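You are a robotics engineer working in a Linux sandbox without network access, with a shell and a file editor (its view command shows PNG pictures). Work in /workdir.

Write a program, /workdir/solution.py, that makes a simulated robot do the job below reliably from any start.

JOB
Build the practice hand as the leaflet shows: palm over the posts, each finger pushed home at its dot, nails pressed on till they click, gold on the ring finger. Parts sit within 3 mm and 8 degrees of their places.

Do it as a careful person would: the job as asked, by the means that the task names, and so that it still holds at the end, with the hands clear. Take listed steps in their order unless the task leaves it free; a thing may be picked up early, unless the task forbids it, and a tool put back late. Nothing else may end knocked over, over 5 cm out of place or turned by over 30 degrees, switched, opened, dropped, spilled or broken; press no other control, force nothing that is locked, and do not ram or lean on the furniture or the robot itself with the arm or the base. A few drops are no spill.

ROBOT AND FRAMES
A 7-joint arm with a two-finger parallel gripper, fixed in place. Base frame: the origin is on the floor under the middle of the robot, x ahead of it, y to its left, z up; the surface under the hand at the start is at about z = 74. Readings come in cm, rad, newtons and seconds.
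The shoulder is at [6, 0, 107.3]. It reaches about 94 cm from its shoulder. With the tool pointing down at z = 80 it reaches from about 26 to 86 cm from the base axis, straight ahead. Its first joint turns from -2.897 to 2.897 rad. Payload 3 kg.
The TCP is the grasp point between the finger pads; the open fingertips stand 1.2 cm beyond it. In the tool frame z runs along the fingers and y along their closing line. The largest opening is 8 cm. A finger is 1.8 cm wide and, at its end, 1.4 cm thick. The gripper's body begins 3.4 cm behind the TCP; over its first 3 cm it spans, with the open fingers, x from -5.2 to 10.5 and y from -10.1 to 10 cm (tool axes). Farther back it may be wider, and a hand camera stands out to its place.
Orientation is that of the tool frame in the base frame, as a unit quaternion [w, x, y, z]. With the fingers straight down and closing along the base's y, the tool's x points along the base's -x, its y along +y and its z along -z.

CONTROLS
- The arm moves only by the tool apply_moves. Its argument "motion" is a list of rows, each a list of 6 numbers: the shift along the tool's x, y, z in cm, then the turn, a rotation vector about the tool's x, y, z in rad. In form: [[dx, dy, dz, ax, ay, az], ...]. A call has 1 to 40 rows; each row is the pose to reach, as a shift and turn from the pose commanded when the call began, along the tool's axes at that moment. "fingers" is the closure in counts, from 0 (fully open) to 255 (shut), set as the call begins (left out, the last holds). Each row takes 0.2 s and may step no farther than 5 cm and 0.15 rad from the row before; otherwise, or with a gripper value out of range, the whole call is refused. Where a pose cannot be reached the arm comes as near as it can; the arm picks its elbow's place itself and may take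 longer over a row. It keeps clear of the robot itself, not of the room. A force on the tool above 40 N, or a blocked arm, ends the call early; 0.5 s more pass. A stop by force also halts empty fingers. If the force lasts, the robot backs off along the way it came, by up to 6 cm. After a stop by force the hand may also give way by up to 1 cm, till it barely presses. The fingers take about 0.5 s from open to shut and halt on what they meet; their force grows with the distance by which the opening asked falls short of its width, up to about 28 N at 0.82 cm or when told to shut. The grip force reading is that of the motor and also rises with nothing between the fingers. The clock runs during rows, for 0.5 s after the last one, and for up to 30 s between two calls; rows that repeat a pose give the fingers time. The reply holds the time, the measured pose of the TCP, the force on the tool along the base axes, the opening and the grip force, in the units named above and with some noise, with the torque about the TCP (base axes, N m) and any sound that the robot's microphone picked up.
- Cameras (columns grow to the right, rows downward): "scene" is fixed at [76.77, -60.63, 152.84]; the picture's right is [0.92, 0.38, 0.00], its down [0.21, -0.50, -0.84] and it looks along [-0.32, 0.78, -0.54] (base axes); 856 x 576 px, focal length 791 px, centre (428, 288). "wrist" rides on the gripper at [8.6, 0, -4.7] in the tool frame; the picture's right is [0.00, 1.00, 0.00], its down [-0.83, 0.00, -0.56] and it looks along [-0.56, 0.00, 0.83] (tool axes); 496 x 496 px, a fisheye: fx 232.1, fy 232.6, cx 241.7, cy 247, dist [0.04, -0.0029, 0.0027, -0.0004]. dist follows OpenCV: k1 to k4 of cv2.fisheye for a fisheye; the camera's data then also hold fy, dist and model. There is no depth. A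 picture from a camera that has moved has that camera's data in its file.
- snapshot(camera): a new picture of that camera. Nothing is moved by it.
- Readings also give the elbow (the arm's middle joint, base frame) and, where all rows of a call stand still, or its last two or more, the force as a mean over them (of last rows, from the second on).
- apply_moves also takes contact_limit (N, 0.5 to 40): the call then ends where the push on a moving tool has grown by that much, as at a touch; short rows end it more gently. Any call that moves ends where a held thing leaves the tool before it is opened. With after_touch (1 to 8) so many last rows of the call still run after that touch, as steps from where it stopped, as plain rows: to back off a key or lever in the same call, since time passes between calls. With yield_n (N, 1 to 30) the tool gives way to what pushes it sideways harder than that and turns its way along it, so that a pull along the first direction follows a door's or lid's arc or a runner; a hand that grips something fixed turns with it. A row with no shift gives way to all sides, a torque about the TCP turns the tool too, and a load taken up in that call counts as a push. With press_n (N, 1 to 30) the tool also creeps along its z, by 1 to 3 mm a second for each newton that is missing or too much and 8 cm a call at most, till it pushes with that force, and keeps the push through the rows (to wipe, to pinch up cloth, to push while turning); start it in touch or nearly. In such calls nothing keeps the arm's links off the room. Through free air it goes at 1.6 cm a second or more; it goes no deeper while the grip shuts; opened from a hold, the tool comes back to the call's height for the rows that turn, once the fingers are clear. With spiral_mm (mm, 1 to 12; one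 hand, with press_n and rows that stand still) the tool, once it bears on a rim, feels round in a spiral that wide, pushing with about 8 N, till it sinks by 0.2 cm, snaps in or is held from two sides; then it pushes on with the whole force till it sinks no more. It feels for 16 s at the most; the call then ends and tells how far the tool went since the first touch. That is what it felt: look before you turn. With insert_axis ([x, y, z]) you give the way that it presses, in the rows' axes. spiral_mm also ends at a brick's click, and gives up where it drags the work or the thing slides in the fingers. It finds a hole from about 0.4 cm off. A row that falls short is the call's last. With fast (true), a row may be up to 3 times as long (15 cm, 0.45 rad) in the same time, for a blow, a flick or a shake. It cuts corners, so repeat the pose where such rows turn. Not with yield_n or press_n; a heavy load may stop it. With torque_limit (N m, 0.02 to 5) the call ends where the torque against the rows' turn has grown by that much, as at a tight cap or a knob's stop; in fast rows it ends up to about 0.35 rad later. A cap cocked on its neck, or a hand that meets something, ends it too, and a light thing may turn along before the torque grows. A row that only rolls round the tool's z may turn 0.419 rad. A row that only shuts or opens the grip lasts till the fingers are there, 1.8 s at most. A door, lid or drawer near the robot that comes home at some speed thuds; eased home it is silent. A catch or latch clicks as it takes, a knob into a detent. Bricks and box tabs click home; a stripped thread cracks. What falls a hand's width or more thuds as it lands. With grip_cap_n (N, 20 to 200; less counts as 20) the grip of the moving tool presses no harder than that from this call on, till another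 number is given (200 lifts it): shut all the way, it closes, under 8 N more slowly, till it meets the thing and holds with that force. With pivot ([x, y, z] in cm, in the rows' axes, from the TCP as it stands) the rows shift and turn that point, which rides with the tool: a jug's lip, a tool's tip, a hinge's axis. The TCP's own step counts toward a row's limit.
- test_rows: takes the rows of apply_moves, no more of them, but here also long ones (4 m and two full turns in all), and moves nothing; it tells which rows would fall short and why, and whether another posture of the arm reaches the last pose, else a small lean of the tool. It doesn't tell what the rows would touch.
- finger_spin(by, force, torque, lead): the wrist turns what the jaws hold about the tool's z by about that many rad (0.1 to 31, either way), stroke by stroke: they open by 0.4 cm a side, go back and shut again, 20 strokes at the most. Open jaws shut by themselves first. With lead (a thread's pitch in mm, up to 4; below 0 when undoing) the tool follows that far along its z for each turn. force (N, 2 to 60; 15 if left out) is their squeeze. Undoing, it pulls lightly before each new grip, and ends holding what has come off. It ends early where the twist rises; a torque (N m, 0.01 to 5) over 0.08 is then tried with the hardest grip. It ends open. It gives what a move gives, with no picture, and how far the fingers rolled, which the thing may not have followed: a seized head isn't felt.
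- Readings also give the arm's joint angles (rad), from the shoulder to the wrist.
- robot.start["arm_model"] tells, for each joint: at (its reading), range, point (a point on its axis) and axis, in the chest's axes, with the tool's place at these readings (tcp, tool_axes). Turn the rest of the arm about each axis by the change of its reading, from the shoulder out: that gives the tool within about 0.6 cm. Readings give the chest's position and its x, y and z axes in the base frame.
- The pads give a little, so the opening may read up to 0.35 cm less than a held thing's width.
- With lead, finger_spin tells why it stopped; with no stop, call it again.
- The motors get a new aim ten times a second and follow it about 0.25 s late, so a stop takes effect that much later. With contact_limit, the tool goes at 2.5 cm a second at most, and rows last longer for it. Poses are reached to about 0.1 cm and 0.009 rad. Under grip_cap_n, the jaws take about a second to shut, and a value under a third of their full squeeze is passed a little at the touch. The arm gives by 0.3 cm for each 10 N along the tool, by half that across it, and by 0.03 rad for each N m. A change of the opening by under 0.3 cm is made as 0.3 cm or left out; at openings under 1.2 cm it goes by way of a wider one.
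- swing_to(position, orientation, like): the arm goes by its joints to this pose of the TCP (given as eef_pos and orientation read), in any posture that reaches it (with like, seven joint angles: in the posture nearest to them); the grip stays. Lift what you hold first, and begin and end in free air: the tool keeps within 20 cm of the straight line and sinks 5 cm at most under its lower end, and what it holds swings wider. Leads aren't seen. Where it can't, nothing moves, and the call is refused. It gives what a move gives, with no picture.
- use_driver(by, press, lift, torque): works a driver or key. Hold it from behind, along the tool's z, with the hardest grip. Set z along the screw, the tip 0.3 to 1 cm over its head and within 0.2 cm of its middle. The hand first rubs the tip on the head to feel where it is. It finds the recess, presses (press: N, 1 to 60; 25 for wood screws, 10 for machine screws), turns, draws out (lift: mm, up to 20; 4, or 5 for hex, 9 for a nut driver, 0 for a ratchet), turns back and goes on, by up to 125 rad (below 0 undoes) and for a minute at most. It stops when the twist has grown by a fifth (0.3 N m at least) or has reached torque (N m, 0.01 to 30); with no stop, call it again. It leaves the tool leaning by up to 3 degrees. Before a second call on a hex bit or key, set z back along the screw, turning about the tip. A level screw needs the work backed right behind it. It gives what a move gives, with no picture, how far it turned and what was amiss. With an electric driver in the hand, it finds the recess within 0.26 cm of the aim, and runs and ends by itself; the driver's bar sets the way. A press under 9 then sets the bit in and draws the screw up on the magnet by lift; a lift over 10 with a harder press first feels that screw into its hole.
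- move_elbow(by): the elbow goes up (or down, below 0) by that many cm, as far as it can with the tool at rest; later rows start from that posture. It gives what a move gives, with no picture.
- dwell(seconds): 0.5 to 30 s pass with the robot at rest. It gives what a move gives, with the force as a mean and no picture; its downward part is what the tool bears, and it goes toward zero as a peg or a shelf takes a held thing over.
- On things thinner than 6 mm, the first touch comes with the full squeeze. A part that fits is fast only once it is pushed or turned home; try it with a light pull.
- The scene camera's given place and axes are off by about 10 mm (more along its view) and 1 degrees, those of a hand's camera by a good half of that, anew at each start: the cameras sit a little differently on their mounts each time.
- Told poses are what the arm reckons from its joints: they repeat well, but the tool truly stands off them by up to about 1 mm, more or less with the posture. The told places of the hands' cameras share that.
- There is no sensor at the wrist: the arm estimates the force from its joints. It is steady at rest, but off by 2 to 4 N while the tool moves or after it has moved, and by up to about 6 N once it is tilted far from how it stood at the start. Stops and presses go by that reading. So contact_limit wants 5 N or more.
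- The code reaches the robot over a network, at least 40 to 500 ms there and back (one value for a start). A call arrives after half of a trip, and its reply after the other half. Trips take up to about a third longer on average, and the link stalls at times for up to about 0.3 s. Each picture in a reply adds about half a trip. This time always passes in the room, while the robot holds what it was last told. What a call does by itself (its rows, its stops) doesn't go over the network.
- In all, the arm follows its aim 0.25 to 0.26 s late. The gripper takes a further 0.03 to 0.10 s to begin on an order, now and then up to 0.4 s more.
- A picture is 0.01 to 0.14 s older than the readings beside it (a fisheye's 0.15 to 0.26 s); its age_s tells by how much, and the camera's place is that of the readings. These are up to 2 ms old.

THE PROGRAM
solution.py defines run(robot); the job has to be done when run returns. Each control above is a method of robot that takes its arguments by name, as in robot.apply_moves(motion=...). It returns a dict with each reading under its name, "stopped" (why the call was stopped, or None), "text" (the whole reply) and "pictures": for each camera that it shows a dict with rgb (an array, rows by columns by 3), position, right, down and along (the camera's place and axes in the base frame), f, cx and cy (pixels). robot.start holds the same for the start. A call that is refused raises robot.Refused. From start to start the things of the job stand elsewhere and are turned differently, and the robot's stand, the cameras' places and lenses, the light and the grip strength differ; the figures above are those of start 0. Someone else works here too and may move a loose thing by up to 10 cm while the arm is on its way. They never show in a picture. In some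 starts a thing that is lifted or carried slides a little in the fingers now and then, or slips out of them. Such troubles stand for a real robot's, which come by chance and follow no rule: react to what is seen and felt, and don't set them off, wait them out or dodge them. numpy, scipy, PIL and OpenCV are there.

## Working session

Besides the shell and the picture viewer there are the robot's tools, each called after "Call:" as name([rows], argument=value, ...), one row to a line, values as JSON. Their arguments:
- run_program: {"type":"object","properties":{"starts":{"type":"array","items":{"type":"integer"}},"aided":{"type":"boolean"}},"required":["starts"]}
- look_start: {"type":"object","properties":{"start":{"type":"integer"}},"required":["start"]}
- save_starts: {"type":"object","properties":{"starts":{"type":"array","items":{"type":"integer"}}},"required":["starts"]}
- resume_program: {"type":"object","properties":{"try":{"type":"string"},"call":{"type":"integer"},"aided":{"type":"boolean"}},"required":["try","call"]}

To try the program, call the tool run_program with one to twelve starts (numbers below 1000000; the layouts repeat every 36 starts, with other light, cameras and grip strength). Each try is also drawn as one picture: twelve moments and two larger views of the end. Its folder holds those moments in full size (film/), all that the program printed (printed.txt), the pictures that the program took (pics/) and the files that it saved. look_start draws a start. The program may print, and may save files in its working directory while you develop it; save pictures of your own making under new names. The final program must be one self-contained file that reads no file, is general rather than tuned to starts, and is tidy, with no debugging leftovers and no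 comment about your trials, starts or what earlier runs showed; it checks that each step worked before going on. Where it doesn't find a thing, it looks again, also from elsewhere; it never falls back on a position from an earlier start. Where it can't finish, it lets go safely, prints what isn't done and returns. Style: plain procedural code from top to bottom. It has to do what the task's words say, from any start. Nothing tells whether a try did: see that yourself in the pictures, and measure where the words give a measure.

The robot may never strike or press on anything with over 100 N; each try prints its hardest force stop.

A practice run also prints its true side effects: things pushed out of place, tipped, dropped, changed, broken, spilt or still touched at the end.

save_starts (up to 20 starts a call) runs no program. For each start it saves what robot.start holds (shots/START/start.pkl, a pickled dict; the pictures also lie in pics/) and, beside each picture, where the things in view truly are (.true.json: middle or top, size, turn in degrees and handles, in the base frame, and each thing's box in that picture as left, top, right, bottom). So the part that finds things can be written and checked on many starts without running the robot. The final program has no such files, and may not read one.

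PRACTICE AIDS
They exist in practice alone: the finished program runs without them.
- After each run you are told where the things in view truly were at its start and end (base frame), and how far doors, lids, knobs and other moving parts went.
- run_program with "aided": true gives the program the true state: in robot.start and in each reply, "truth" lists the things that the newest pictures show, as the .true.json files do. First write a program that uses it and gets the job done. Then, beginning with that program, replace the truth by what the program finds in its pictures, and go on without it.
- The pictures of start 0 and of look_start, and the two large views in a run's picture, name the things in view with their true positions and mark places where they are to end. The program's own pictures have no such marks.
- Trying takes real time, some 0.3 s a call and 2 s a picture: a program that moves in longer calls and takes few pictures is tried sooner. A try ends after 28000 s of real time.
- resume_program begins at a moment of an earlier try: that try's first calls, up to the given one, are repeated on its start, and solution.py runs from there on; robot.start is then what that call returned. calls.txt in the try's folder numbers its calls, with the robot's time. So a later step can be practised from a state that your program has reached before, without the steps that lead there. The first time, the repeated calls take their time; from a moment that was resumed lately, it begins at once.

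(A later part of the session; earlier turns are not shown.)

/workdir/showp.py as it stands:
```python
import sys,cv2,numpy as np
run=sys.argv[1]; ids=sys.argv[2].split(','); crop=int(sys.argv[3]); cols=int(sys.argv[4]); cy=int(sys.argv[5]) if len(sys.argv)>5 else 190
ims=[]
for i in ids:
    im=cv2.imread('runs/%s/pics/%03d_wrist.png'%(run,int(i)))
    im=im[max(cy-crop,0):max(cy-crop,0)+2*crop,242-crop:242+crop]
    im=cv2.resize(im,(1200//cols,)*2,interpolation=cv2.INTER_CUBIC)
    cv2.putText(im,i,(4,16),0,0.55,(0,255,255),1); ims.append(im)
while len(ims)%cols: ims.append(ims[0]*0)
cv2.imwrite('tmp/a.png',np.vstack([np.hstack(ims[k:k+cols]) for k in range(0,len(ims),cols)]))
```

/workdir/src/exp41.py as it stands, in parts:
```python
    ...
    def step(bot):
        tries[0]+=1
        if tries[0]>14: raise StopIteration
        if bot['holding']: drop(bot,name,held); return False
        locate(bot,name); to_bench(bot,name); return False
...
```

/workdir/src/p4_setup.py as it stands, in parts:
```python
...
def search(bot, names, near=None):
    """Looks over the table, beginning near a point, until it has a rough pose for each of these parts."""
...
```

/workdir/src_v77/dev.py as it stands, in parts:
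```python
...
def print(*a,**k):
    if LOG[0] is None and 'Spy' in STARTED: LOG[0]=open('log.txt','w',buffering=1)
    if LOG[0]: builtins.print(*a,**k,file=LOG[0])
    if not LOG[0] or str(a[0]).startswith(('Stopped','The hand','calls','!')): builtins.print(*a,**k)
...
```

```bash
cd /workdir && cat > rk.sh <<'EOF'
#!/bin/bash
grep "=====\|Trying\|inspected red\|inspected gold\|rak\|to bench\|sweep\|gripped\|limit at\|left the tool\|thud\|plan \|Stopped\|! " runs/$1/log.txt | sed 's/ err .*//; s/Trying again: the jaws//' | cut -c1-${2:-120}
EOF
chmod +x rk.sh; ./rk.sh 084_start148 | grep -v inspected
```

```text
   plan red nail 4 cost 0.0 own 0.0 turn 0 slide 0.0 (-0.20 0.00 1.03 | -0.0) [True]
   gripped red nail 4 1.22 (-0.02 0.02 0.03 | 0.3 lean -0.1 -0.1)
===== drops 10 1061.0
! tries 1
===== dropped 3 -3.1 0.1 12
   plan red nail 4 cost 77.5 own 9.3 turn 0 slide 0.0 (-0.43 0.27 1.14 | 75.0 lean 0.0 28.6) [True, False, False, False,
   to bench 0.95 [-3.1  -0.01  0.73]
   gripped red nail 4 0.0 (0.49 -0.01 -0.87 | 0.2 lean -0.2 0.1)
 did not get the red nail 4
   plan red nail 4 cost 84.5 own 3.6 turn 0 slide 0.0 (-1.08 0.16 0.90 | -15.0) [True, False, False, False, False, False
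   to bench 1.35 [-3.06  0.01  0.75]
   raking [-3.06  0.01  0.75] 1 4
   raked (-7.89 2.67 2.49 | 0.1 lean 0.1 -0.1) [-0.6, 1.1, -0.6]
   plan red nail 4 cost 78.0 own 9.3 turn 0 slide 0.0 (-0.43 0.27 1.14 | 75.0 lean 0.0 28.6) [True, False, False, False,
   to bench 0.95 [-3.03 -0.02  0.69]
 met something on the way down to the red nail 4
   plan red nail 4 cost 90.3 own 8.4 turn 0 slide 0.0 (-0.47 0.12 1.14 | 75.0 lean 0.0 28.6) [True, False, False, False,
   to bench 1.0 [-3.03 -0.03  0.63]
   raking [-3.03 -0.03  0.63] 1 4
   raked (-7.93 2.62 2.56 | 0.3 lean -0.1 0.1) [-0.2, 1.3, 0.2]
   plan red nail 4 cost 82.7 own 9.3 turn 0 slide 0.0 (-0.43 0.27 1.14 | 75.0 lean 0.0 28.6) [True, False, False, False,
   to bench 1.05 [-2.99 -0.05  0.6 ]
 met something on the way down to the red nail 4
   plan red nail 4 cost 83.3 own 3.1 turn 0 slide 0.0 (-0.50 0.00 0.90 | -30.0) [True, False, False, False, False, False
   to bench 1.35 [-3.07 -0.01  0.77]
   raking [-3.07 -0.01  0.77] 1 4
   raked (-7.89 2.66 2.41 | 0.2 lean 0.1 -0.4) [-1.7, 0.9, -0.6]
   plan red nail 4 cost 82.4 own 8.4 turn 0 slide 0.0 (-0.47 0.12 1.14 | 75.0 lean 0.0 28.6) [True, False, False, False,
   to bench 1.05 [-2.99 -0.04  0.61]
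 met something on the way down to the red nail 4
   plan red nail 4 cost 83.2 own 3.1 turn 0 slide 0.0 (-0.50 0.00 0.90 | -30.0) [True, False, False, False, False, False
   to bench 1.35 [-3.05 -0.02  0.77]
   raking [-3.05 -0.02  0.77] 1 4
   raked (-7.84 2.66 2.31 | 0.2 lean 0.1 -0.0) [-1.0, -0.1, -0.6]
   plan red nail 4 cost 81.4 own 7.5 turn 0 slide 0.0 (-0.51 -0.02 1.14 | 75.0 lean 0.0 28.6) [True, False, False, False
   to bench 1.05 [-3.02 -0.04  0.62]
 met something on the way down to the red nail 4
   plan red nail 4 cost 92.3 own 4.0 turn 0 slide 0.0 (-0.76 0.15 0.90 | 150.0) [True, False, False, False, False, False
   to bench 1.5 [-3.02 -0.03  0.61]
   raking [-3.02 -0.03  0.61] 1 4
   raked (-7.91 2.63 1.86 | -0.1 lean -0.1 0.3) [-1.3, -0.3, 0.1]
   plan red nail 4 cost 79.4 own 9.3 turn 0 slide 0.0 (-0.43 0.27 1.14 | 75.0 lean 0.0 28.6) [True, False, False, False,
   to bench 1.0 [-4.28 -0.21  0.56]
   gripped red nail 4 0.0 (0.43 -0.00 -0.80 | 0.1 lean -0.1 -0.0)
 did not get the red nail 4
   plan red nail 4 cost 88.1 own 2.7 turn 0 slide 0.0 (-1.40 0.00 0.90 | 180.0) [True, False, False, False, False, False
   to bench 1.45 [-4.28 -0.2   0.58]
   raking [-4.28 -0.2   0.58] 1 4
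   raked (-7.06 2.56 2.07 | 0.2 lean -0.4 -0.0) [0.8, 0.4, 8.4]
   plan red nail 4 cost 5.6 own 2.5 turn 0 slide 0.0 (-0.50 -0.00 0.90 | 75.0) [True, False, False, False, False, False,
   to bench 0.0 [-7.62 -0.3   0.57]
   gripped red nail 4 2.52 (0.03 0.04 0.00 | -0.1)
! tries 13
===== dropped 2 -3.8 0.5 158
   plan red nail 4 cost 85.1 own 4.4 turn 0 slide 0.0 (-0.50 0.22 1.06 | 90.0 lean -0.0 14.3) [True, False, False, False
   to bench 1.3 [-3.38 -0.01  0.58]
 met something on the way down to the red nail 4
   plan red nail 4 cost 85.1 own 0.9 turn 0 slide 0.0 (-0.80 0.00 0.90 | 180.0) [True, False, False, False, False, False
   to bench 1.4 [-3.41 -0.06  0.71]
   raking [-3.41 -0.06  0.71] -1 8
   raked (-7.80 -4.74 2.49 | -0.2 lean 0.5 -0.5) [2.0, 1.1, 6.0]
   plan red nail 4 cost 74.0 own 6.0 turn 0 slide 0.0 (-0.50 -0.02 1.14 | 90.0 lean 0.0 28.6) [True, False, False, False
   to bench 0.9 [-3.46  0.04  0.83]
   gripped red nail 4 0.0 (0.40 0.02 -0.78 | 0.1 lean 0.4 0.1)
 did not get the red nail 4
   plan red nail 4 cost 94.5 own 2.7 turn 0 slide 0.0 (-1.40 0.00 0.90 | -0.0) [True, False, False, False, False, False,
   to bench 1.55 [-3.8  -0.4   0.51]
   raking [-3.8  -0.4   0.51] -1 8
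   raked (-7.59 -4.98 2.60 | 0.1 lean -0.3 -0.0) [-1.0, 0.4, -0.8]
   plan red nail 4 cost 86.5 own 6.0 turn 0 slide 0.0 (-0.50 -0.02 1.14 | 90.0 lean 0.0 28.6) [True, False, False, False
   to bench 1.1 [-3.77 -0.54  0.54]
   gripped red nail 4 0.0 (0.56 -0.01 -1.02 | 0.1 lean -0.1 0.1)
 did not get the red nail 4
   plan red nail 4 cost 90.8 own 10.2 turn 0 slide 0.0 (-0.39 0.41 1.14 | 75.0 lean 0.0 28.6) [True, False, False, False
   to bench 1.05 [-3.84 -0.37  0.58]
   raking [-3.84 -0.37  0.58] -1 8
      #225 {} [34.0, 27.09, 77.13] F [-0.5, 1.0, -0.4] w 7.99 None thud
   raked (-7.58 -4.94 1.88 | 0.1) [-0.5, 1.0, -0.4]
   plan red nail 4 cost 72.8 own 6.0 turn 0 slide 0.0 (-0.50 -0.02 1.14 | 90.0 lean 0.0 28.6) [True, False, False, False
   to bench 0.85 [-5.01 -0.57  0.59]
   gripped red nail 4 0.0 (0.40 -0.01 -0.72 | -0.1 lean -0.2 -0.1)
 did not get the red nail 4
   plan red nail 4 cost 78.0 own 7.8 turn 0 slide 0.0 (-0.50 0.28 1.14 | 90.0 lean 0.0 28.6) [True, False, False, False,
   to bench 0.8 [-5.49 -0.78  0.56]
   raking [-5.49 -0.78  0.56] -1 8
   raked (-6.05 -5.30 1.45 | -0.0 lean 0.2 -0.2) [-1.5, 1.5, 0.0]
   plan red nail 4 cost 10.9 own 5.8 turn 0 slide 0.0 (-1.28 0.45 0.90 | 150.0) [True, False, False, False, False, False
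   to bench 0.0 [-8.3  -0.95  0.52]
 met something on the way down to the red nail 4
   plan red nail 4 cost 22.4 own 5.8 turn 0 slide 0.0 (-1.28 0.45 0.90 | -30.0) [True, False, False, False, False, False
   to bench 0.0 [-8.3  -0.97  0.54]
 met something on the way down to the red nail 4
   plan red nail 4 cost 34.4 own 5.8 turn 0 slide 0.0 (-1.28 0.45 0.90 | 150.0) [True, False, False, False, False, False
   to bench 0.0 [-8.31 -0.96  0.54]
 met something on the way down to the red nail 4
   plan red nail 4 cost 40.3 own 7.7 turn 0 slide 0.0 (-0.33 0.65 1.06 | 75.0 lean 0.0 14.3) [True, False, False, False,
   to bench 0.5 [-8.3  -0.95  0.59]
   gripped red nail 4 0.22 (0.11 -0.02 -0.44 | 0.0 lean 0.3 -0.2)
! tries 12
===== dropped 1 -3.2 0.2 293
   plan red nail 4 cost 58.7 own 8.4 turn 0 slide 0.0 (-0.53 0.12 1.14 | 105.0 lean -0.0 28.6) [True, False, False, Fals
   to bench 0.65 [-5.7  -0.44  0.6 ]
 met something on the way down to the red nail 4
   plan red nail 4 cost 67.7 own 8.4 turn 0 slide 0.0 (-0.53 0.12 1.14 | 105.0 lean -0.0 28.6) [True, False, False, Fals
   to bench 0.6 [-5.68 -0.43  0.63]
   raking [-5.68 -0.43  0.63] -1 4
   raked (-6.12 -3.05 2.40 | 0.2 lean 0.1 -0.1) [1.1, 1.0, 3.6]
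   plan red nail 4 cost 55.2 own 7.8 turn 0 slide 0.0 (-0.50 -0.32 1.14 | 90.0 lean 0.0 28.6) [True, False, False, False
   to bench 0.6 [-5.74 -0.44  0.62]
 met something on the way down to the red nail 4
   plan red nail 4 cost 66.4 own 9.3 turn 0 slide 0.0 (-0.57 0.27 1.14 | 105.0 lean -0.0 28.6) [True, False, False, Fals
   to bench 0.65 [-5.7  -0.42  0.65]
   raking [-5.7  -0.42  0.65] -1 4
   raked (-6.07 -3.05 2.47 | -0.1 lean 0.1 -0.2) [-0.4, 1.7, 3.4]
   plan red nail 4 cost 57.5 own 9.3 turn 0 slide 0.0 (-0.57 0.27 1.14 | 105.0 lean -0.0 28.6) [True, False, False, Fals
   to bench 0.6 [-5.77 -0.5   0.66]
 met something on the way down to the red nail 4
   plan red nail 4 cost 58.2 own 7.8 turn 0 slide 0.0 (-0.50 -0.32 1.14 | 90.0 lean 0.0 28.6) [True, False, False, False
   to bench 0.55 [-5.75 -0.48  0.71]
   raking [-5.75 -0.48  0.71] -1 4
   raked (-6.12 -3.10 2.26 | -0.1 lean 0.2 0.0) [0.0, 0.8, -0.9]
   plan red nail 4 cost 63.0 own 7.8 turn 0 slide 0.0 (-0.50 -0.32 1.14 | 90.0 lean 0.0 28.6) [True, False, False, False
   to bench 0.75 [-5.71 -0.47  0.52]
 met something on the way down to the red nail 4
   plan red nail 4 cost 70.6 own 7.5 turn 0 slide 0.0 (-0.51 0.02 1.14 | -75.0 lean 0.0 28.6) [False, True, False, False
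   to bench 0.65 [-5.73 -0.48  0.56]
   raking [-5.73 -0.48  0.56] -1 4
   raked (-6.16 -3.04 2.34 | -0.1 lean -0.2 0.1) [0.4, 1.9, 0.2]
   plan red nail 4 cost 62.9 own 7.8 turn 0 slide 0.0 (-0.50 -0.32 1.14 | 90.0 lean 0.0 28.6) [True, False, False, False
   to bench 0.75 [-5.71 -0.47  0.53]
 met something on the way down to the red nail 4
   plan red nail 4 cost 72.9 own 7.5 turn 0 slide 0.0 (-0.51 0.02 1.14 | -75.0 lean 0.0 28.6) [False, True, False, False
   to bench 0.7 [-5.72 -0.44  0.53]
   raking [-5.72 -0.44  0.53] -1 4
   raked (-6.15 -2.92 2.46 | 0.1 lean -0.2 -0.0) [0.1, 0.6, -0.7]
   plan red nail 4 cost 60.5 own 7.8 turn 0 slide 0.0 (-0.50 -0.32 1.14 | 90.0 lean 0.0 28.6) [True, False, False, False
   to bench 0.7 [-5.71 -0.44  0.59]
 met something on the way down to the red nail 4
   plan red nail 4 cost 68.1 own 7.5 turn 0 slide 0.0 (-0.51 0.02 1.14 | -75.0 lean 0.0 28.6) [False, True, False, False
   to bench 0.6 [-5.71 -0.44  0.61]
   raking [-5.71 -0.44  0.61] -1 4
   raked (-6.11 -2.97 2.24 | -0.1 lean -0.1 0.1) [-0.6, 0.7, 0.0]
   plan red nail 4 cost 59.1 own 6.9 turn 0 slide 0.0 (-0.50 -0.17 1.14 | 90.0 lean 0.0 28.6) [True, False, False, False
   to bench 0.7 [-5.71 -0.38  0.61]
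   gripped red nail 4 0.0 (0.47 0.06 -0.82 | -0.2 lean -0.3 0.3)
 did not get the red nail 4
   plan red nail 4 cost 70.3 own 7.5 turn 0 slide 0.0 (-0.51 0.02 1.14 | -75.0 lean 0.0 28.6) [False, True, False, False
   to bench 0.65 [-5.65 -0.4   0.59]
   raking [-5.65 -0.4   0.59] -1 4
   raked (-6.03 -3.01 1.44 | -0.3 lean -0.2 -0.0) [0.2, 1.4, -0.5]
! end 3 15
```

```bash
cd /workdir && ./rk.sh 085_start154; awk '/dropped 2/{p=1} p' runs/085_start154/log.txt | grep -v "search gold nail 0.0" | head -30 | cut -c1-110; ls runs/085_start154/pics/*wrist.png | sed 's/.*\///; s/_wrist.png//' | sort -n | tr '\n' ' '
```

```text
   inspected gold nail  (67.13 23.49 76.08 | 47.9)
   plan gold nail cost 0.0 own 0.0 turn 0 slide 0.0 (-0.20 0.00 1.03 | -0.0) [True]
   gripped gold nail 1.19 (0.02 -0.00 -0.02 | -0.0 lean 0.0 0.3)
===== drops 10 762.9
! tries 1
===== dropped 3 -3.2 0.2 12
   inspected gold nail  (33.86 42.64 75.80 | 34.7 lean 23.5 -11.3)
   plan gold nail cost 83.7 own 6.9 turn 0 slide 0.0 (-0.50 0.13 1.14 | 90.0 lean 0.0 28.6) [True, False, False, False, 
   to bench 1.1 [-3.45 -0.1   0.59]
   gripped gold nail 0.0 (0.50 -0.00 -0.98 | 0.2 lean -0.3 -0.0)
 did not get the gold nail
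   inspected gold nail  (33.86 42.64 75.80 | 34.9 lean 23.4 -11.6)
   plan gold nail cost 94.8 own 1.8 turn 0 slide 0.0 (-1.10 0.00 0.90 | -0.0) [True, False, False, False, False, False, 
   to bench 1.55 [-3.45 -0.1   0.59]
   raking [-3.45 -0.1   0.56] 1 4
   raked (-7.85 2.60 2.10 | 0.2) [0.7, -0.9, 1.2]
   inspected gold nail  (33.67 42.58 75.80 | 36.5 lean 15.7 -13.7)
   plan gold nail cost 85.2 own 6.0 turn 0 slide 0.0 (-0.50 -0.02 1.14 | 90.0 lean 0.0 28.6) [True, False, False, False,
   to bench 1.15 [-3.65 -0.06  0.57]
   gripped gold nail 0.0 (0.61 -0.02 -1.05 | 0.0 lean 0.1 0.1)
 did not get the gold nail
   inspected gold nail  (33.69 42.56 75.80 | 36.7 lean 15.8 -13.7)
   plan gold nail cost 95.6 own 0.0 turn 0 slide 0.0 (-0.50 0.00 0.90 | -0.0) [True, False, False, False, False, False, 
   to bench 1.6 [-3.64 -0.1   0.57]
   raking [-3.64 -0.1   0.53] 1 4
   raked (-7.63 2.59 2.06 | 0.2 lean -0.2 -0.3) [1.1, 0.8, 7.0]
   inspected gold nail  (29.95 40.23 75.80 | 36.2 lean -22.2 -13.6)
   plan gold nail cost 4.5 own 4.5 turn 0 slide 0.0 (-1.37 0.23 0.90 | -15.0) [True, False, False, False, False, False, 
   to bench 0.0 [-8.04 -0.25  0.56]
   gripped gold nail 0.0 (0.01 -0.04 -0.01 | 0.0 lean -0.1 -0.0)
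 did not get the gold nail
   inspected gold nail UPSET (43.55 46.65 78.05 | 87.2)
   plan gold nail cost 0.0 own 0.0 turn 0 slide 0.0 (-0.50 0.00 0.90 | -0.0) [True, False, False, False, False, False, F
   to bench 0.0 [ 6.98 -1.08  2.97]
   gripped gold nail 1.22 (0.02 -0.03 -0.22 | 0.2 lean -0.2 0.0)
! tries 6
===== dropped 2 -2.3 -0.5 111
Stopped the gold nail is not to be found
===== dropped 2 -2.3 -0.5 111
   elbow [17.  9. 26.] [ 1.7  0.4 -0.7  2.4  0.6  0.5 -0.3]
   inspect gold nail [0.47 0.11] (35.23 40.00 75.70 | -145.6)
   rolled gold nail [0.95 0.15] (36.17 40.37 76.01 | 43.0)
   inspect gold nail [0.   0.31] (35.90 40.93 75.70 | 63.2)
   rolled gold nail [0.   0.75] (36.32 40.78 75.05 | 44.9)
   inspect gold nail [0.36 0.  ] (35.99 40.93 75.70 | 58.1)
   rolled gold nail [0.82 0.  ] (36.23 40.56 76.28 | 43.4)
   search gold nail 0.59 (35.33 39.62 75.70 | -137.1)
   inspect gold nail [0.49 0.15] (36.08 40.84 75.70 | 54.1)
   rolled gold nail [0.95 0.15] (35.42 39.72 75.91 | -137.5)
   inspect gold nail [0.   0.31] (35.93 40.95 75.70 | 60.0)
   rolled gold nail [0.   0.76] (35.35 39.76 75.57 | -137.0)
   inspect gold nail [0.38 0.  ] (35.96 40.88 75.70 | 56.5)
   rolled gold nail [0.87 0.  ] (36.25 40.46 75.67 | 42.7)
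   search gold nail 0.75 (35.31 39.62 75.70 | -137.1)
   inspect gold nail [0.49 0.16] (36.12 40.84 75.70 | 53.7)
   rolled gold nail [0.95 0.21] (35.41 39.72 75.95 | -137.5)
   inspect gold nail [0.   0.31] (35.93 40.85 75.70 | 60.0)
   rolled gold nail [0.   0.74] (35.28 39.64 75.64 | -137.1)
   inspect gold nail [0.36 0.  ] (35.89 40.83 75.70 | 55.2)
   rolled gold nail [0.85 0.  ] (36.23 40.46 75.67 | 42.9)
   search gold nail 0.65 (36.18 40.43 75.70 | 42.9)
Stopped the gold nail is not to be found
TRUE palm (-0.05 0.09 0.00 | 1.0)
TRUE ring (0.00 -0.31 0.00 | 3.5) nail (3.61 -1.56 -1.00 | -178.5)
TRUE middle (0.01 -0.08 0.00 | -0.5) nail (0.00 -0.07 0.10 | -0.5)
TRUE little (-0.14 0.02 0.00 | -3.0) nail (2.44 -4.63 -1.00 | -163.0)
TRUE index (0.01 -0.05 0.00 | -0.5) nail (0.08 -0.03 0.10 | -1.5)
TRUE thumb (-0.01 -0.03 0.00 | -1.5) nail (-0.07 0.02 0.10 | -2.5)
471 473 475 477 487 489 491 499 501 503 515 517 519 528 530 532 546 548 550 558 560 562 564 566 568 570 572 575 577 579 581 590 592 594 596 598 600 602 604 607 609 611 613 615 617 619 621 623 625 627 629 631 634 
```

```bash
cd /workdir && cat > t39.py <<'EOF'
import glob,re,numpy as np
n=0;starts=0;withslip=0
for d in sorted(glob.glob('runs/036_*')+glob.glob('runs/045_*')+glob.glob('runs/051_*')+glob.glob('runs/062_*')+glob.glob('runs/076_*')):
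    try: L=open(d+'/log.txt').read().splitlines()
    except: continue
    starts+=1; palm=None; step=''; pend=None; out=[]
    for l in L:
        m=re.match(r'\s+hand \S+ \S+ \((\S+) (\S+) \S+ \| (\S+?)\)',l)
        if m: palm=[float(x) for x in m.groups()]
        if l.startswith('====='): step=l
        def rel(x,y):
            a=np.radians(palm[2]); dx,dy=x-palm[0],y-palm[1]; return '(%.1f %.1f)'%(dx*np.cos(a)+dy*np.sin(a),-dx*np.sin(a)+dy*np.cos(a))
        m=re.search(r'#\d+ .*?\[(\S+), (\S+), (\S+)\] F.*row (\d+): the held',l)
        if m and 'nail' in step: pend=step.split()[5]+' row '+m.group(4)+' '+rel(float(m.group(1)),float(m.group(2)))
        m=re.search(r'inspected (red nail \d|gold nail) (UPSET)? ?\((\S+) (\S+) (\S+)',l)
        if m and pend: out.append(pend+' -> '+rel(float(m.group(3)),float(m.group(4)))+' z '+m.group(5)); pend=None
    withslip+=bool(out)
    for o in out: print(d[5:],o)
print(starts,withslip)
EOF
python3 t39.py; python3 showp.py 085_start154 560,562,564,566,568,570 90 6 200
```

```text
036_start39 index row 8 (-16.3 -12.1) -> (-19.4 -6.0) z 75.66
036_start44 thumb row 7 (-11.3 -27.0) -> (-8.5 -29.2) z 75.10
045_start101 ring row 13 (-13.8 -11.8) -> (-17.9 -15.4) z 74.50
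045_start101 ring row 7 (-14.4 -18.9) -> (-19.3 -16.1) z 74.29
051_start111 index row 10 (-15.0 -18.8) -> (-10.2 -15.5) z 74.31
051_start115 thumb row 20 (-13.8 -23.4) -> (-10.5 -20.7) z 74.34
051_start127 index row 14 (-15.1 -7.4) -> (-14.8 -12.0) z 75.80
051_start130 ring row 14 (-12.5 -8.6) -> (-4.9 -12.8) z 75.60
062_start140 middle row 17 (-16.7 -4.6) -> (-12.0 -8.0) z 75.80
062_start143 little row 9 (-5.8 -17.4) -> (5.5 -15.3) z 74.27
076_start147 index row 16 (-15.1 -5.9) -> (-13.8 -7.2) z 75.80
50 10
```

View /workdir/tmp/a.png

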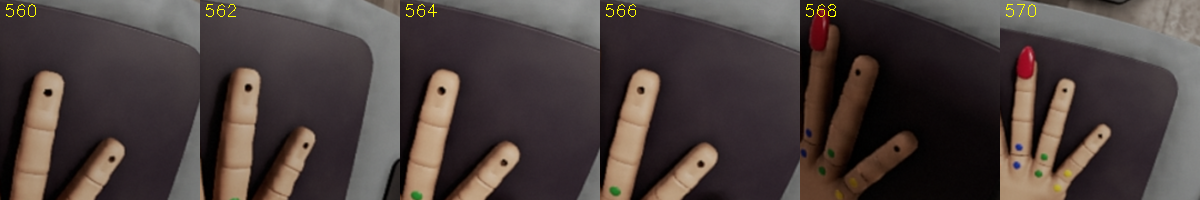

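```bash
cd /workdir && awk '/raking/{p=1} p{print} /raked/{p=0}' runs/084_start148/log.txt | awk '/feel/{c++; prev=last; last=$0; next} {if(last){print prev; print last " n=" c; last=""; prev=""; c=0} print}' | sed 's/changed by.*//; s/{.contact_limit.: 6}//' | cut -c1-100 | head -90; python3 showp.py 085_start154 590,592,594,596,598,600 90 6 200
```

```text
   raking [-3.06  0.01  0.75] 1 4
      feel [ 0.01 -0.02  1.22] [-0.3 -0.1  1.3] [0. 0.]
      feel [ 0.03 -0.06  1.17] [-1.9 -1.1  5.1] [0. 0.] n=2
   raked (-7.89 2.67 2.49 | 0.1 lean 0.1 -0.1) [-0.6, 1.1, -0.6]
   raking [-3.03 -0.03  0.63] 1 4
      #50  [30.59, 38.63, 77.9] F [-1.1, 0.2, -0.2] w 4.0 row 14: 
      #51  [30.69, 38.72, 77.9] F [-1.1, -0.3, 1.0] w 4.0 row 3: 

      feel [-0.01 -0.02  1.11] [-1.5 -0.7  6.1] [0. 0.] n=1
   raked (-7.93 2.62 2.56 | 0.3 lean -0.1 0.1) [-0.2, 1.3, 0.2]
   raking [-3.07 -0.01  0.77] 1 4
      feel [-0.02  0.01  1.16] [-0.7  0.2  2.3] [0. 0.]
      feel [-0.03  0.01  1.11] [-1.7 -0.4  5.4] [0. 0.] n=3
   raked (-7.89 2.66 2.41 | 0.2 lean 0.1 -0.4) [-1.7, 0.9, -0.6]
   raking [-3.05 -0.02  0.77] 1 4
      feel [-0.01 -0.    1.15] [-0.2 -1.6  3.6] [0. 0.]
      feel [-0.01 -0.    1.11] [-0.9 -2.1  6.1] [0. 0.] n=4
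   raked (-7.84 2.66 2.31 | 0.2 lean 0.1 -0.0) [-1.0, -0.1, -0.6]
   raking [-3.02 -0.03  0.61] 1 4
      feel [ 0.03 -0.02  0.64] [-0.1 -0.7  4.6] [0. 0.]
      feel [-0.03 -0.04  0.59] [0.9 0.2 5.4] [-0.02  0.01] n=6
   raked (-7.91 2.63 1.86 | -0.1 lean -0.1 0.3) [-1.3, -0.3, 0.1]
   raking [-4.28 -0.2   0.58] 1 4
      feel [0.02 0.   0.68] [-0.1  0.   4.7] [0. 0.]
      feel [0.04 0.   0.63] [ 0.5 -0.4  5.2] [-0.01 -0.  ] n=7
   raked (-7.06 2.56 2.07 | 0.2 lean -0.4 -0.0) [0.8, 0.4, 8.4]
   raking [-3.41 -0.06  0.71] -1 8
      #174  [36.1, 29.58, 77.98] F [0.1, 0.0, -0.5] w 7.99 row 6: 
      #175  [36.41, 29.84, 77.96] F [-1.1, 0.3, 0.7] w 7.99 row 5: 
      #176  [36.45, 29.86, 77.96] F [-1.1, 0.1, 1.1] w 7.99 row 3: 
      feel [-0.02  0.    1.15] [0.  0.3 3. ] [0. 0.]
      feel [-0.02  0.01  1.1 ] [ 0.  -1.1  5.6] [0. 0.] n=3
   raked (-7.80 -4.74 2.49 | -0.2 lean 0.5 -0.5) [2.0, 1.1, 6.0]
   raking [-3.8  -0.4   0.51] -1 8
      #197  [35.74, 29.03, 78.04] F [-0.3, -0.3, 0.6] w 7.96 row 12: 

      feel [-0.03  0.01  1.02] [-2.1 -2.   6.8] [0. 0.] n=1
   raked (-7.59 -4.98 2.60 | 0.1 lean -0.3 -0.0) [-1.0, 0.4, -0.8]
   raking [-3.84 -0.37  0.58] -1 8
      feel [0.06 0.06 0.64] [ 0.7 -0.1  3.8] [0. 0.]
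      feel [0.02 0.06 0.61] [0.9 0.3 5.4] [0. 0.] n=7
      #225 {} [34.0, 27.09, 77.13] F [-0.5, 1.0, -0.4] w 7.99 None thud
   raked (-7.58 -4.94 1.88 | 0.1) [-0.5, 1.0, -0.4]
   raking [-5.49 -0.78  0.56] -1 8
      feel [0.   0.03 0.09] [ 0.2  0.  -0.6] [0. 0.]
      feel [ 0.02  0.03 -0.03] [ 0.9 -0.9 -0.6] [0. 0.] n=10
   raked (-6.05 -5.30 1.45 | -0.0 lean 0.2 -0.2) [-1.5, 1.5, 0.0]
   raking [-5.68 -0.43  0.63] -1 4
      #309  [37.3, 28.49, 77.95] F [-0.7, 0.6, -0.9] w 3.96 row 11: 
      #310  [37.54, 28.87, 77.98] F [-0.3, 0.1, 0.4] w 3.96 row 5: 
      #311  [37.54, 28.92, 77.98] F [-0.6, 0.2, -0.4] w 3.96 row 2: 
      feel [-0.01  0.01  1.07] [-0.7 -0.8  4. ] [0. 0.]
      feel [0.   0.01 1.02] [-1.2 -0.9  5.9] [0. 0.] n=3
   raked (-6.12 -3.05 2.40 | 0.2 lean 0.1 -0.1) [1.1, 1.0, 3.6]
   raking [-5.7  -0.42  0.65] -1 4
      #331  [37.34, 28.59, 77.98] F [0.4, 1.5, -0.8] w 4.0 row 11: 
      #332  [37.66, 29.21, 78.01] F [-0.4, 1.0, 0.2] w 4.0 row 7: 
      #333  [37.68, 29.23, 78.01] F [-1.9, 0.9, -0.4] w 4.0 row 2: 
      feel [ 0.   -0.04  1.08] [-0.6 -1.6  4. ] [-0.   -0.01]
      feel [ 0.01 -0.04  1.04] [-0.3 -2.1  6.2] [-0.   -0.01] n=3
   raked (-6.07 -3.05 2.47 | -0.1 lean 0.1 -0.2) [-0.4, 1.7, 3.4]
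   raking [-5.75 -0.48  0.71] -1 4
      #354  [37.45, 28.7, 78.04] F [-1.1, 0.4, -0.4] w 3.96 row 4: 
      #355  [37.43, 28.75, 78.03] F [-0.3, 0.2, 0.1] w 3.96 row 3: 
      feel [ 0.01 -0.03  1.15] [-0.6 -1.6  4.4] [0. 0.]
      feel [ 0.01 -0.03  1.11] [-0.8 -2.4  6.6] [-0.01  0.  ] n=4
   raked (-6.12 -3.10 2.26 | -0.1 lean 0.2 0.0) [0.0, 0.8, -0.9]
   raking [-5.73 -0.48  0.56] -1 4
      #376  [37.3, 28.6, 78.0] F [-0.7, 1.2, -0.9] w 4.0 row 11: 
      #377  [37.43, 28.8, 78.03] F [-0.5, 0.6, -0.1] w 4.0 row 3: 
      #378  [37.48, 28.85, 78.04] F [-0.5, -0.6, 0.4] w 4.0 row 3: 
      feel [-0.02 -0.02  1.01] [-0.5 -0.1  5. ] [0. 0.]
      feel [-0.01 -0.02  0.94] [-1.5 -0.4  6.7] [0.01 0.01] n=3
   raked (-6.16 -3.04 2.34 | -0.1 lean -0.2 0.1) [0.4, 1.9, 0.2]
   raking [-5.72 -0.44  0.53] -1 4
      #398  [37.3, 28.52, 77.97] F [-0.6, -1.1, 1.9] w 4.0 row 11: 
      #399  [37.57, 28.91, 78.0] F [-0.7, 0.9, 0.5] w 4.0 row 5: 
      #400  [37.6, 28.93, 78.0] F [-0.7, 1.2, 0.1] w 4.0 row 2: 
      feel [-0.05 -0.02  1.01] [-0.1 -0.4  2.6] [0. 0.]
      feel [-0.06 -0.02  0.98] [-0.1 -1.3  5.5] [0. 0.] n=2
   raked (-6.15 -2.92 2.46 | 0.1 lean -0.2 -0.0) [0.1, 0.6, -0.7]
   raking [-5.71 -0.44  0.61] -1 4
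      #420  [37.84, 29.41, 77.95] F [0.0, 0.9, 1.4] w 4.0 row 9: 
      #421  [37.89, 29.45, 77.92] F [-0.6, 0.1, 0.4] w 4.0 row 3: 
      feel [-0.02 -0.03  1.02] [-0.2 -2.3  4.6] [-0.02  0.04]
      feel [-0.01  0.01  1.03] [-1.1 -2.   7.1] [-0.01  0.03] n=3
   raked (-6.11 -2.97 2.24 | -0.1 lean -0.1 0.1) [-0.6, 0.7, 0.0]
   raking [-5.65 -0.4   0.59] -1 4
      #443  [37.62, 29.03, 77.9] F [-0.2, 0.5, -0.2] w 4.0 row 6: 
      feel [-0.01  0.05  0.16] [-0.5 -1.7  1.9] [0. 0.]
```

View /workdir/tmp/a.png

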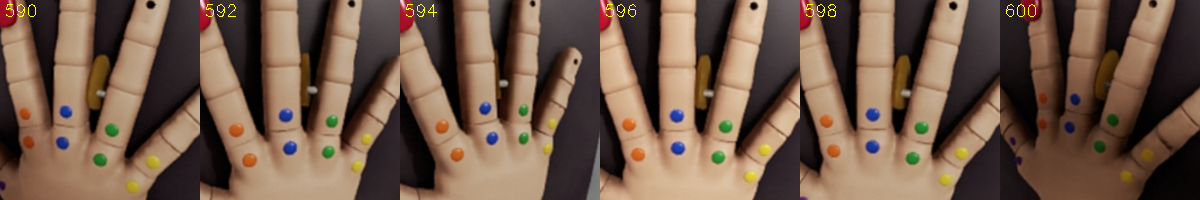

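```bash
cd /workdir && cp solution_077.py solution.py && ls && wc -l solution.py && ls src src_v77 && cat build.sh
```

```text
brief.sh
build.sh
dv.py
edit1.py
lint.py
pics
rk.sh
runs
short.sh
shots
show.py
showc.py
showe.py
showl.py
showp.py
solution.py
solution_077.py
src
src_v13
src_v15
src_v28
src_v36
src_v42
src_v45
src_v51
src_v59
src_v61
src_v67
src_v69
src_v74
src_v76
src_v77
start0
sub.py
t1.py
t10.py
t11.py
t12.py
t13.py
t14.py
t15.py
t16.py
t17.py
t18.py
t19.py
t2.py
t20.py
t21.py
t22.py
t23.py
t24.py
t25.py
t26.py
t27.py
t28.py
t29.py
t3.py
t30.py
t31.py
t32.py
t33.py
t34.py
t35.py
t36.py
t37.py
t38.py
t39.py
t4.py
t5.py
t6.py
t7.py
t8.py
t9.py
tidy.py
tmp
tools.py
vis.py
1818 solution.py
src:
dev.py
dev_base.py
exp10.py
exp11.py
exp12.py
exp13.py
exp14.py
exp15.py
exp16.py
exp17.py
exp18.py
exp19.py
exp2.py
exp20.py
exp21.py
exp22.py
exp23.py
exp24.py
exp25.py
exp26.py
exp27.py
exp28.py
exp29.py
exp3.py
exp30.py
exp31.py
exp32.py
exp33.py
exp34.py
exp35.py
exp36.py
exp37.py
exp38.py
exp39.py
exp4.py
exp40.py
exp41.py
exp5.py
exp6.py
exp7.py
exp8.py
exp9.py
p1_head.py
p2_motion.py
p3_vision.py
p4_setup.py
p5_handling.py
p6_recovery.py
p7_steps.py

src_v77:
dev.py
dev_base.py
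exp10.py
exp11.py
exp12.py
exp13.py
exp14.py
exp15.py
exp16.py
exp17.py
exp18.py
exp19.py
exp2.py
exp20.py
exp21.py
exp22.py
exp23.py
exp24.py
exp25.py
exp26.py
exp27.py
exp28.py
exp29.py
exp3.py
exp30.py
exp31.py
exp32.py
exp33.py
exp34.py
exp35.py
exp36.py
exp37.py
exp38.py
exp39.py
exp4.py
exp5.py
exp6.py
exp7.py
exp8.py
exp9.py
p1_head.py
p2_motion.py
p3_vision.py
p4_setup.py
p5_handling.py
p6_recovery.py
p7_steps.py
#!/bin/bash
cd /workdir
if [ "$1" = final ]; then cat src/p[0-9]*.py | grep -v '#D$' > solution.py; else cat src/p[0-9]*.py src/dev.py "$@" > solution.py; fi
python3 -c "import solution"
```

```bash
cd /workdir && ls runs | tail -30 && ls runs/077_start156 && cat runs/077_start156/printed.txt && cat brief.sh rk.sh
```

```text
076_start145
076_start146
076_start147
076_start148
076_start149
076_start150
076_start151
076_start152
076_start153
076_start154
076_start155
077_start156
077_start157
077_start158
077_start159
077_start160
077_start161
077_start162
077_start163
077_start164
077_start165
077_start166
077_start167
079_start167
080_start167
081_start167
082_start167
083_start167
084_start148
085_start154
calls.txt
film
film.png
pics
printed.txt
solution.py
Trying again: the arm did not get where it was sent (stopped in row 13: the held thing left the tool; the commanded pose is now the measured one)
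Trying again: the arm did not get where it was sent (stopped in row 21: the held thing left the tool; the commanded pose is now the measured one)
Trying again: the arm did not get where it was sent (stopped in row 3: the held thing left the tool; the commanded pose is now the measured one)
The hand is built.
#!/bin/bash
for d in "$@"; do echo "## $d"; grep "=====\|Trying\|UPSET\|limit at\|thud\|TRUE\|Stopped\|left the tool" runs/$d/log.txt | grep -v "last check" | sed 's/===== the /= /' | cut -c1-150; done
#!/bin/bash
grep "=====\|Trying\|inspected red\|inspected gold\|rak\|to bench\|sweep\|gripped\|limit at\|left the tool\|thud\|plan \|Stopped\|! " runs/$1/log.txt | sed 's/ err .*//; s/Trying again: the jaws//' | cut -c1-${2:-120}
```

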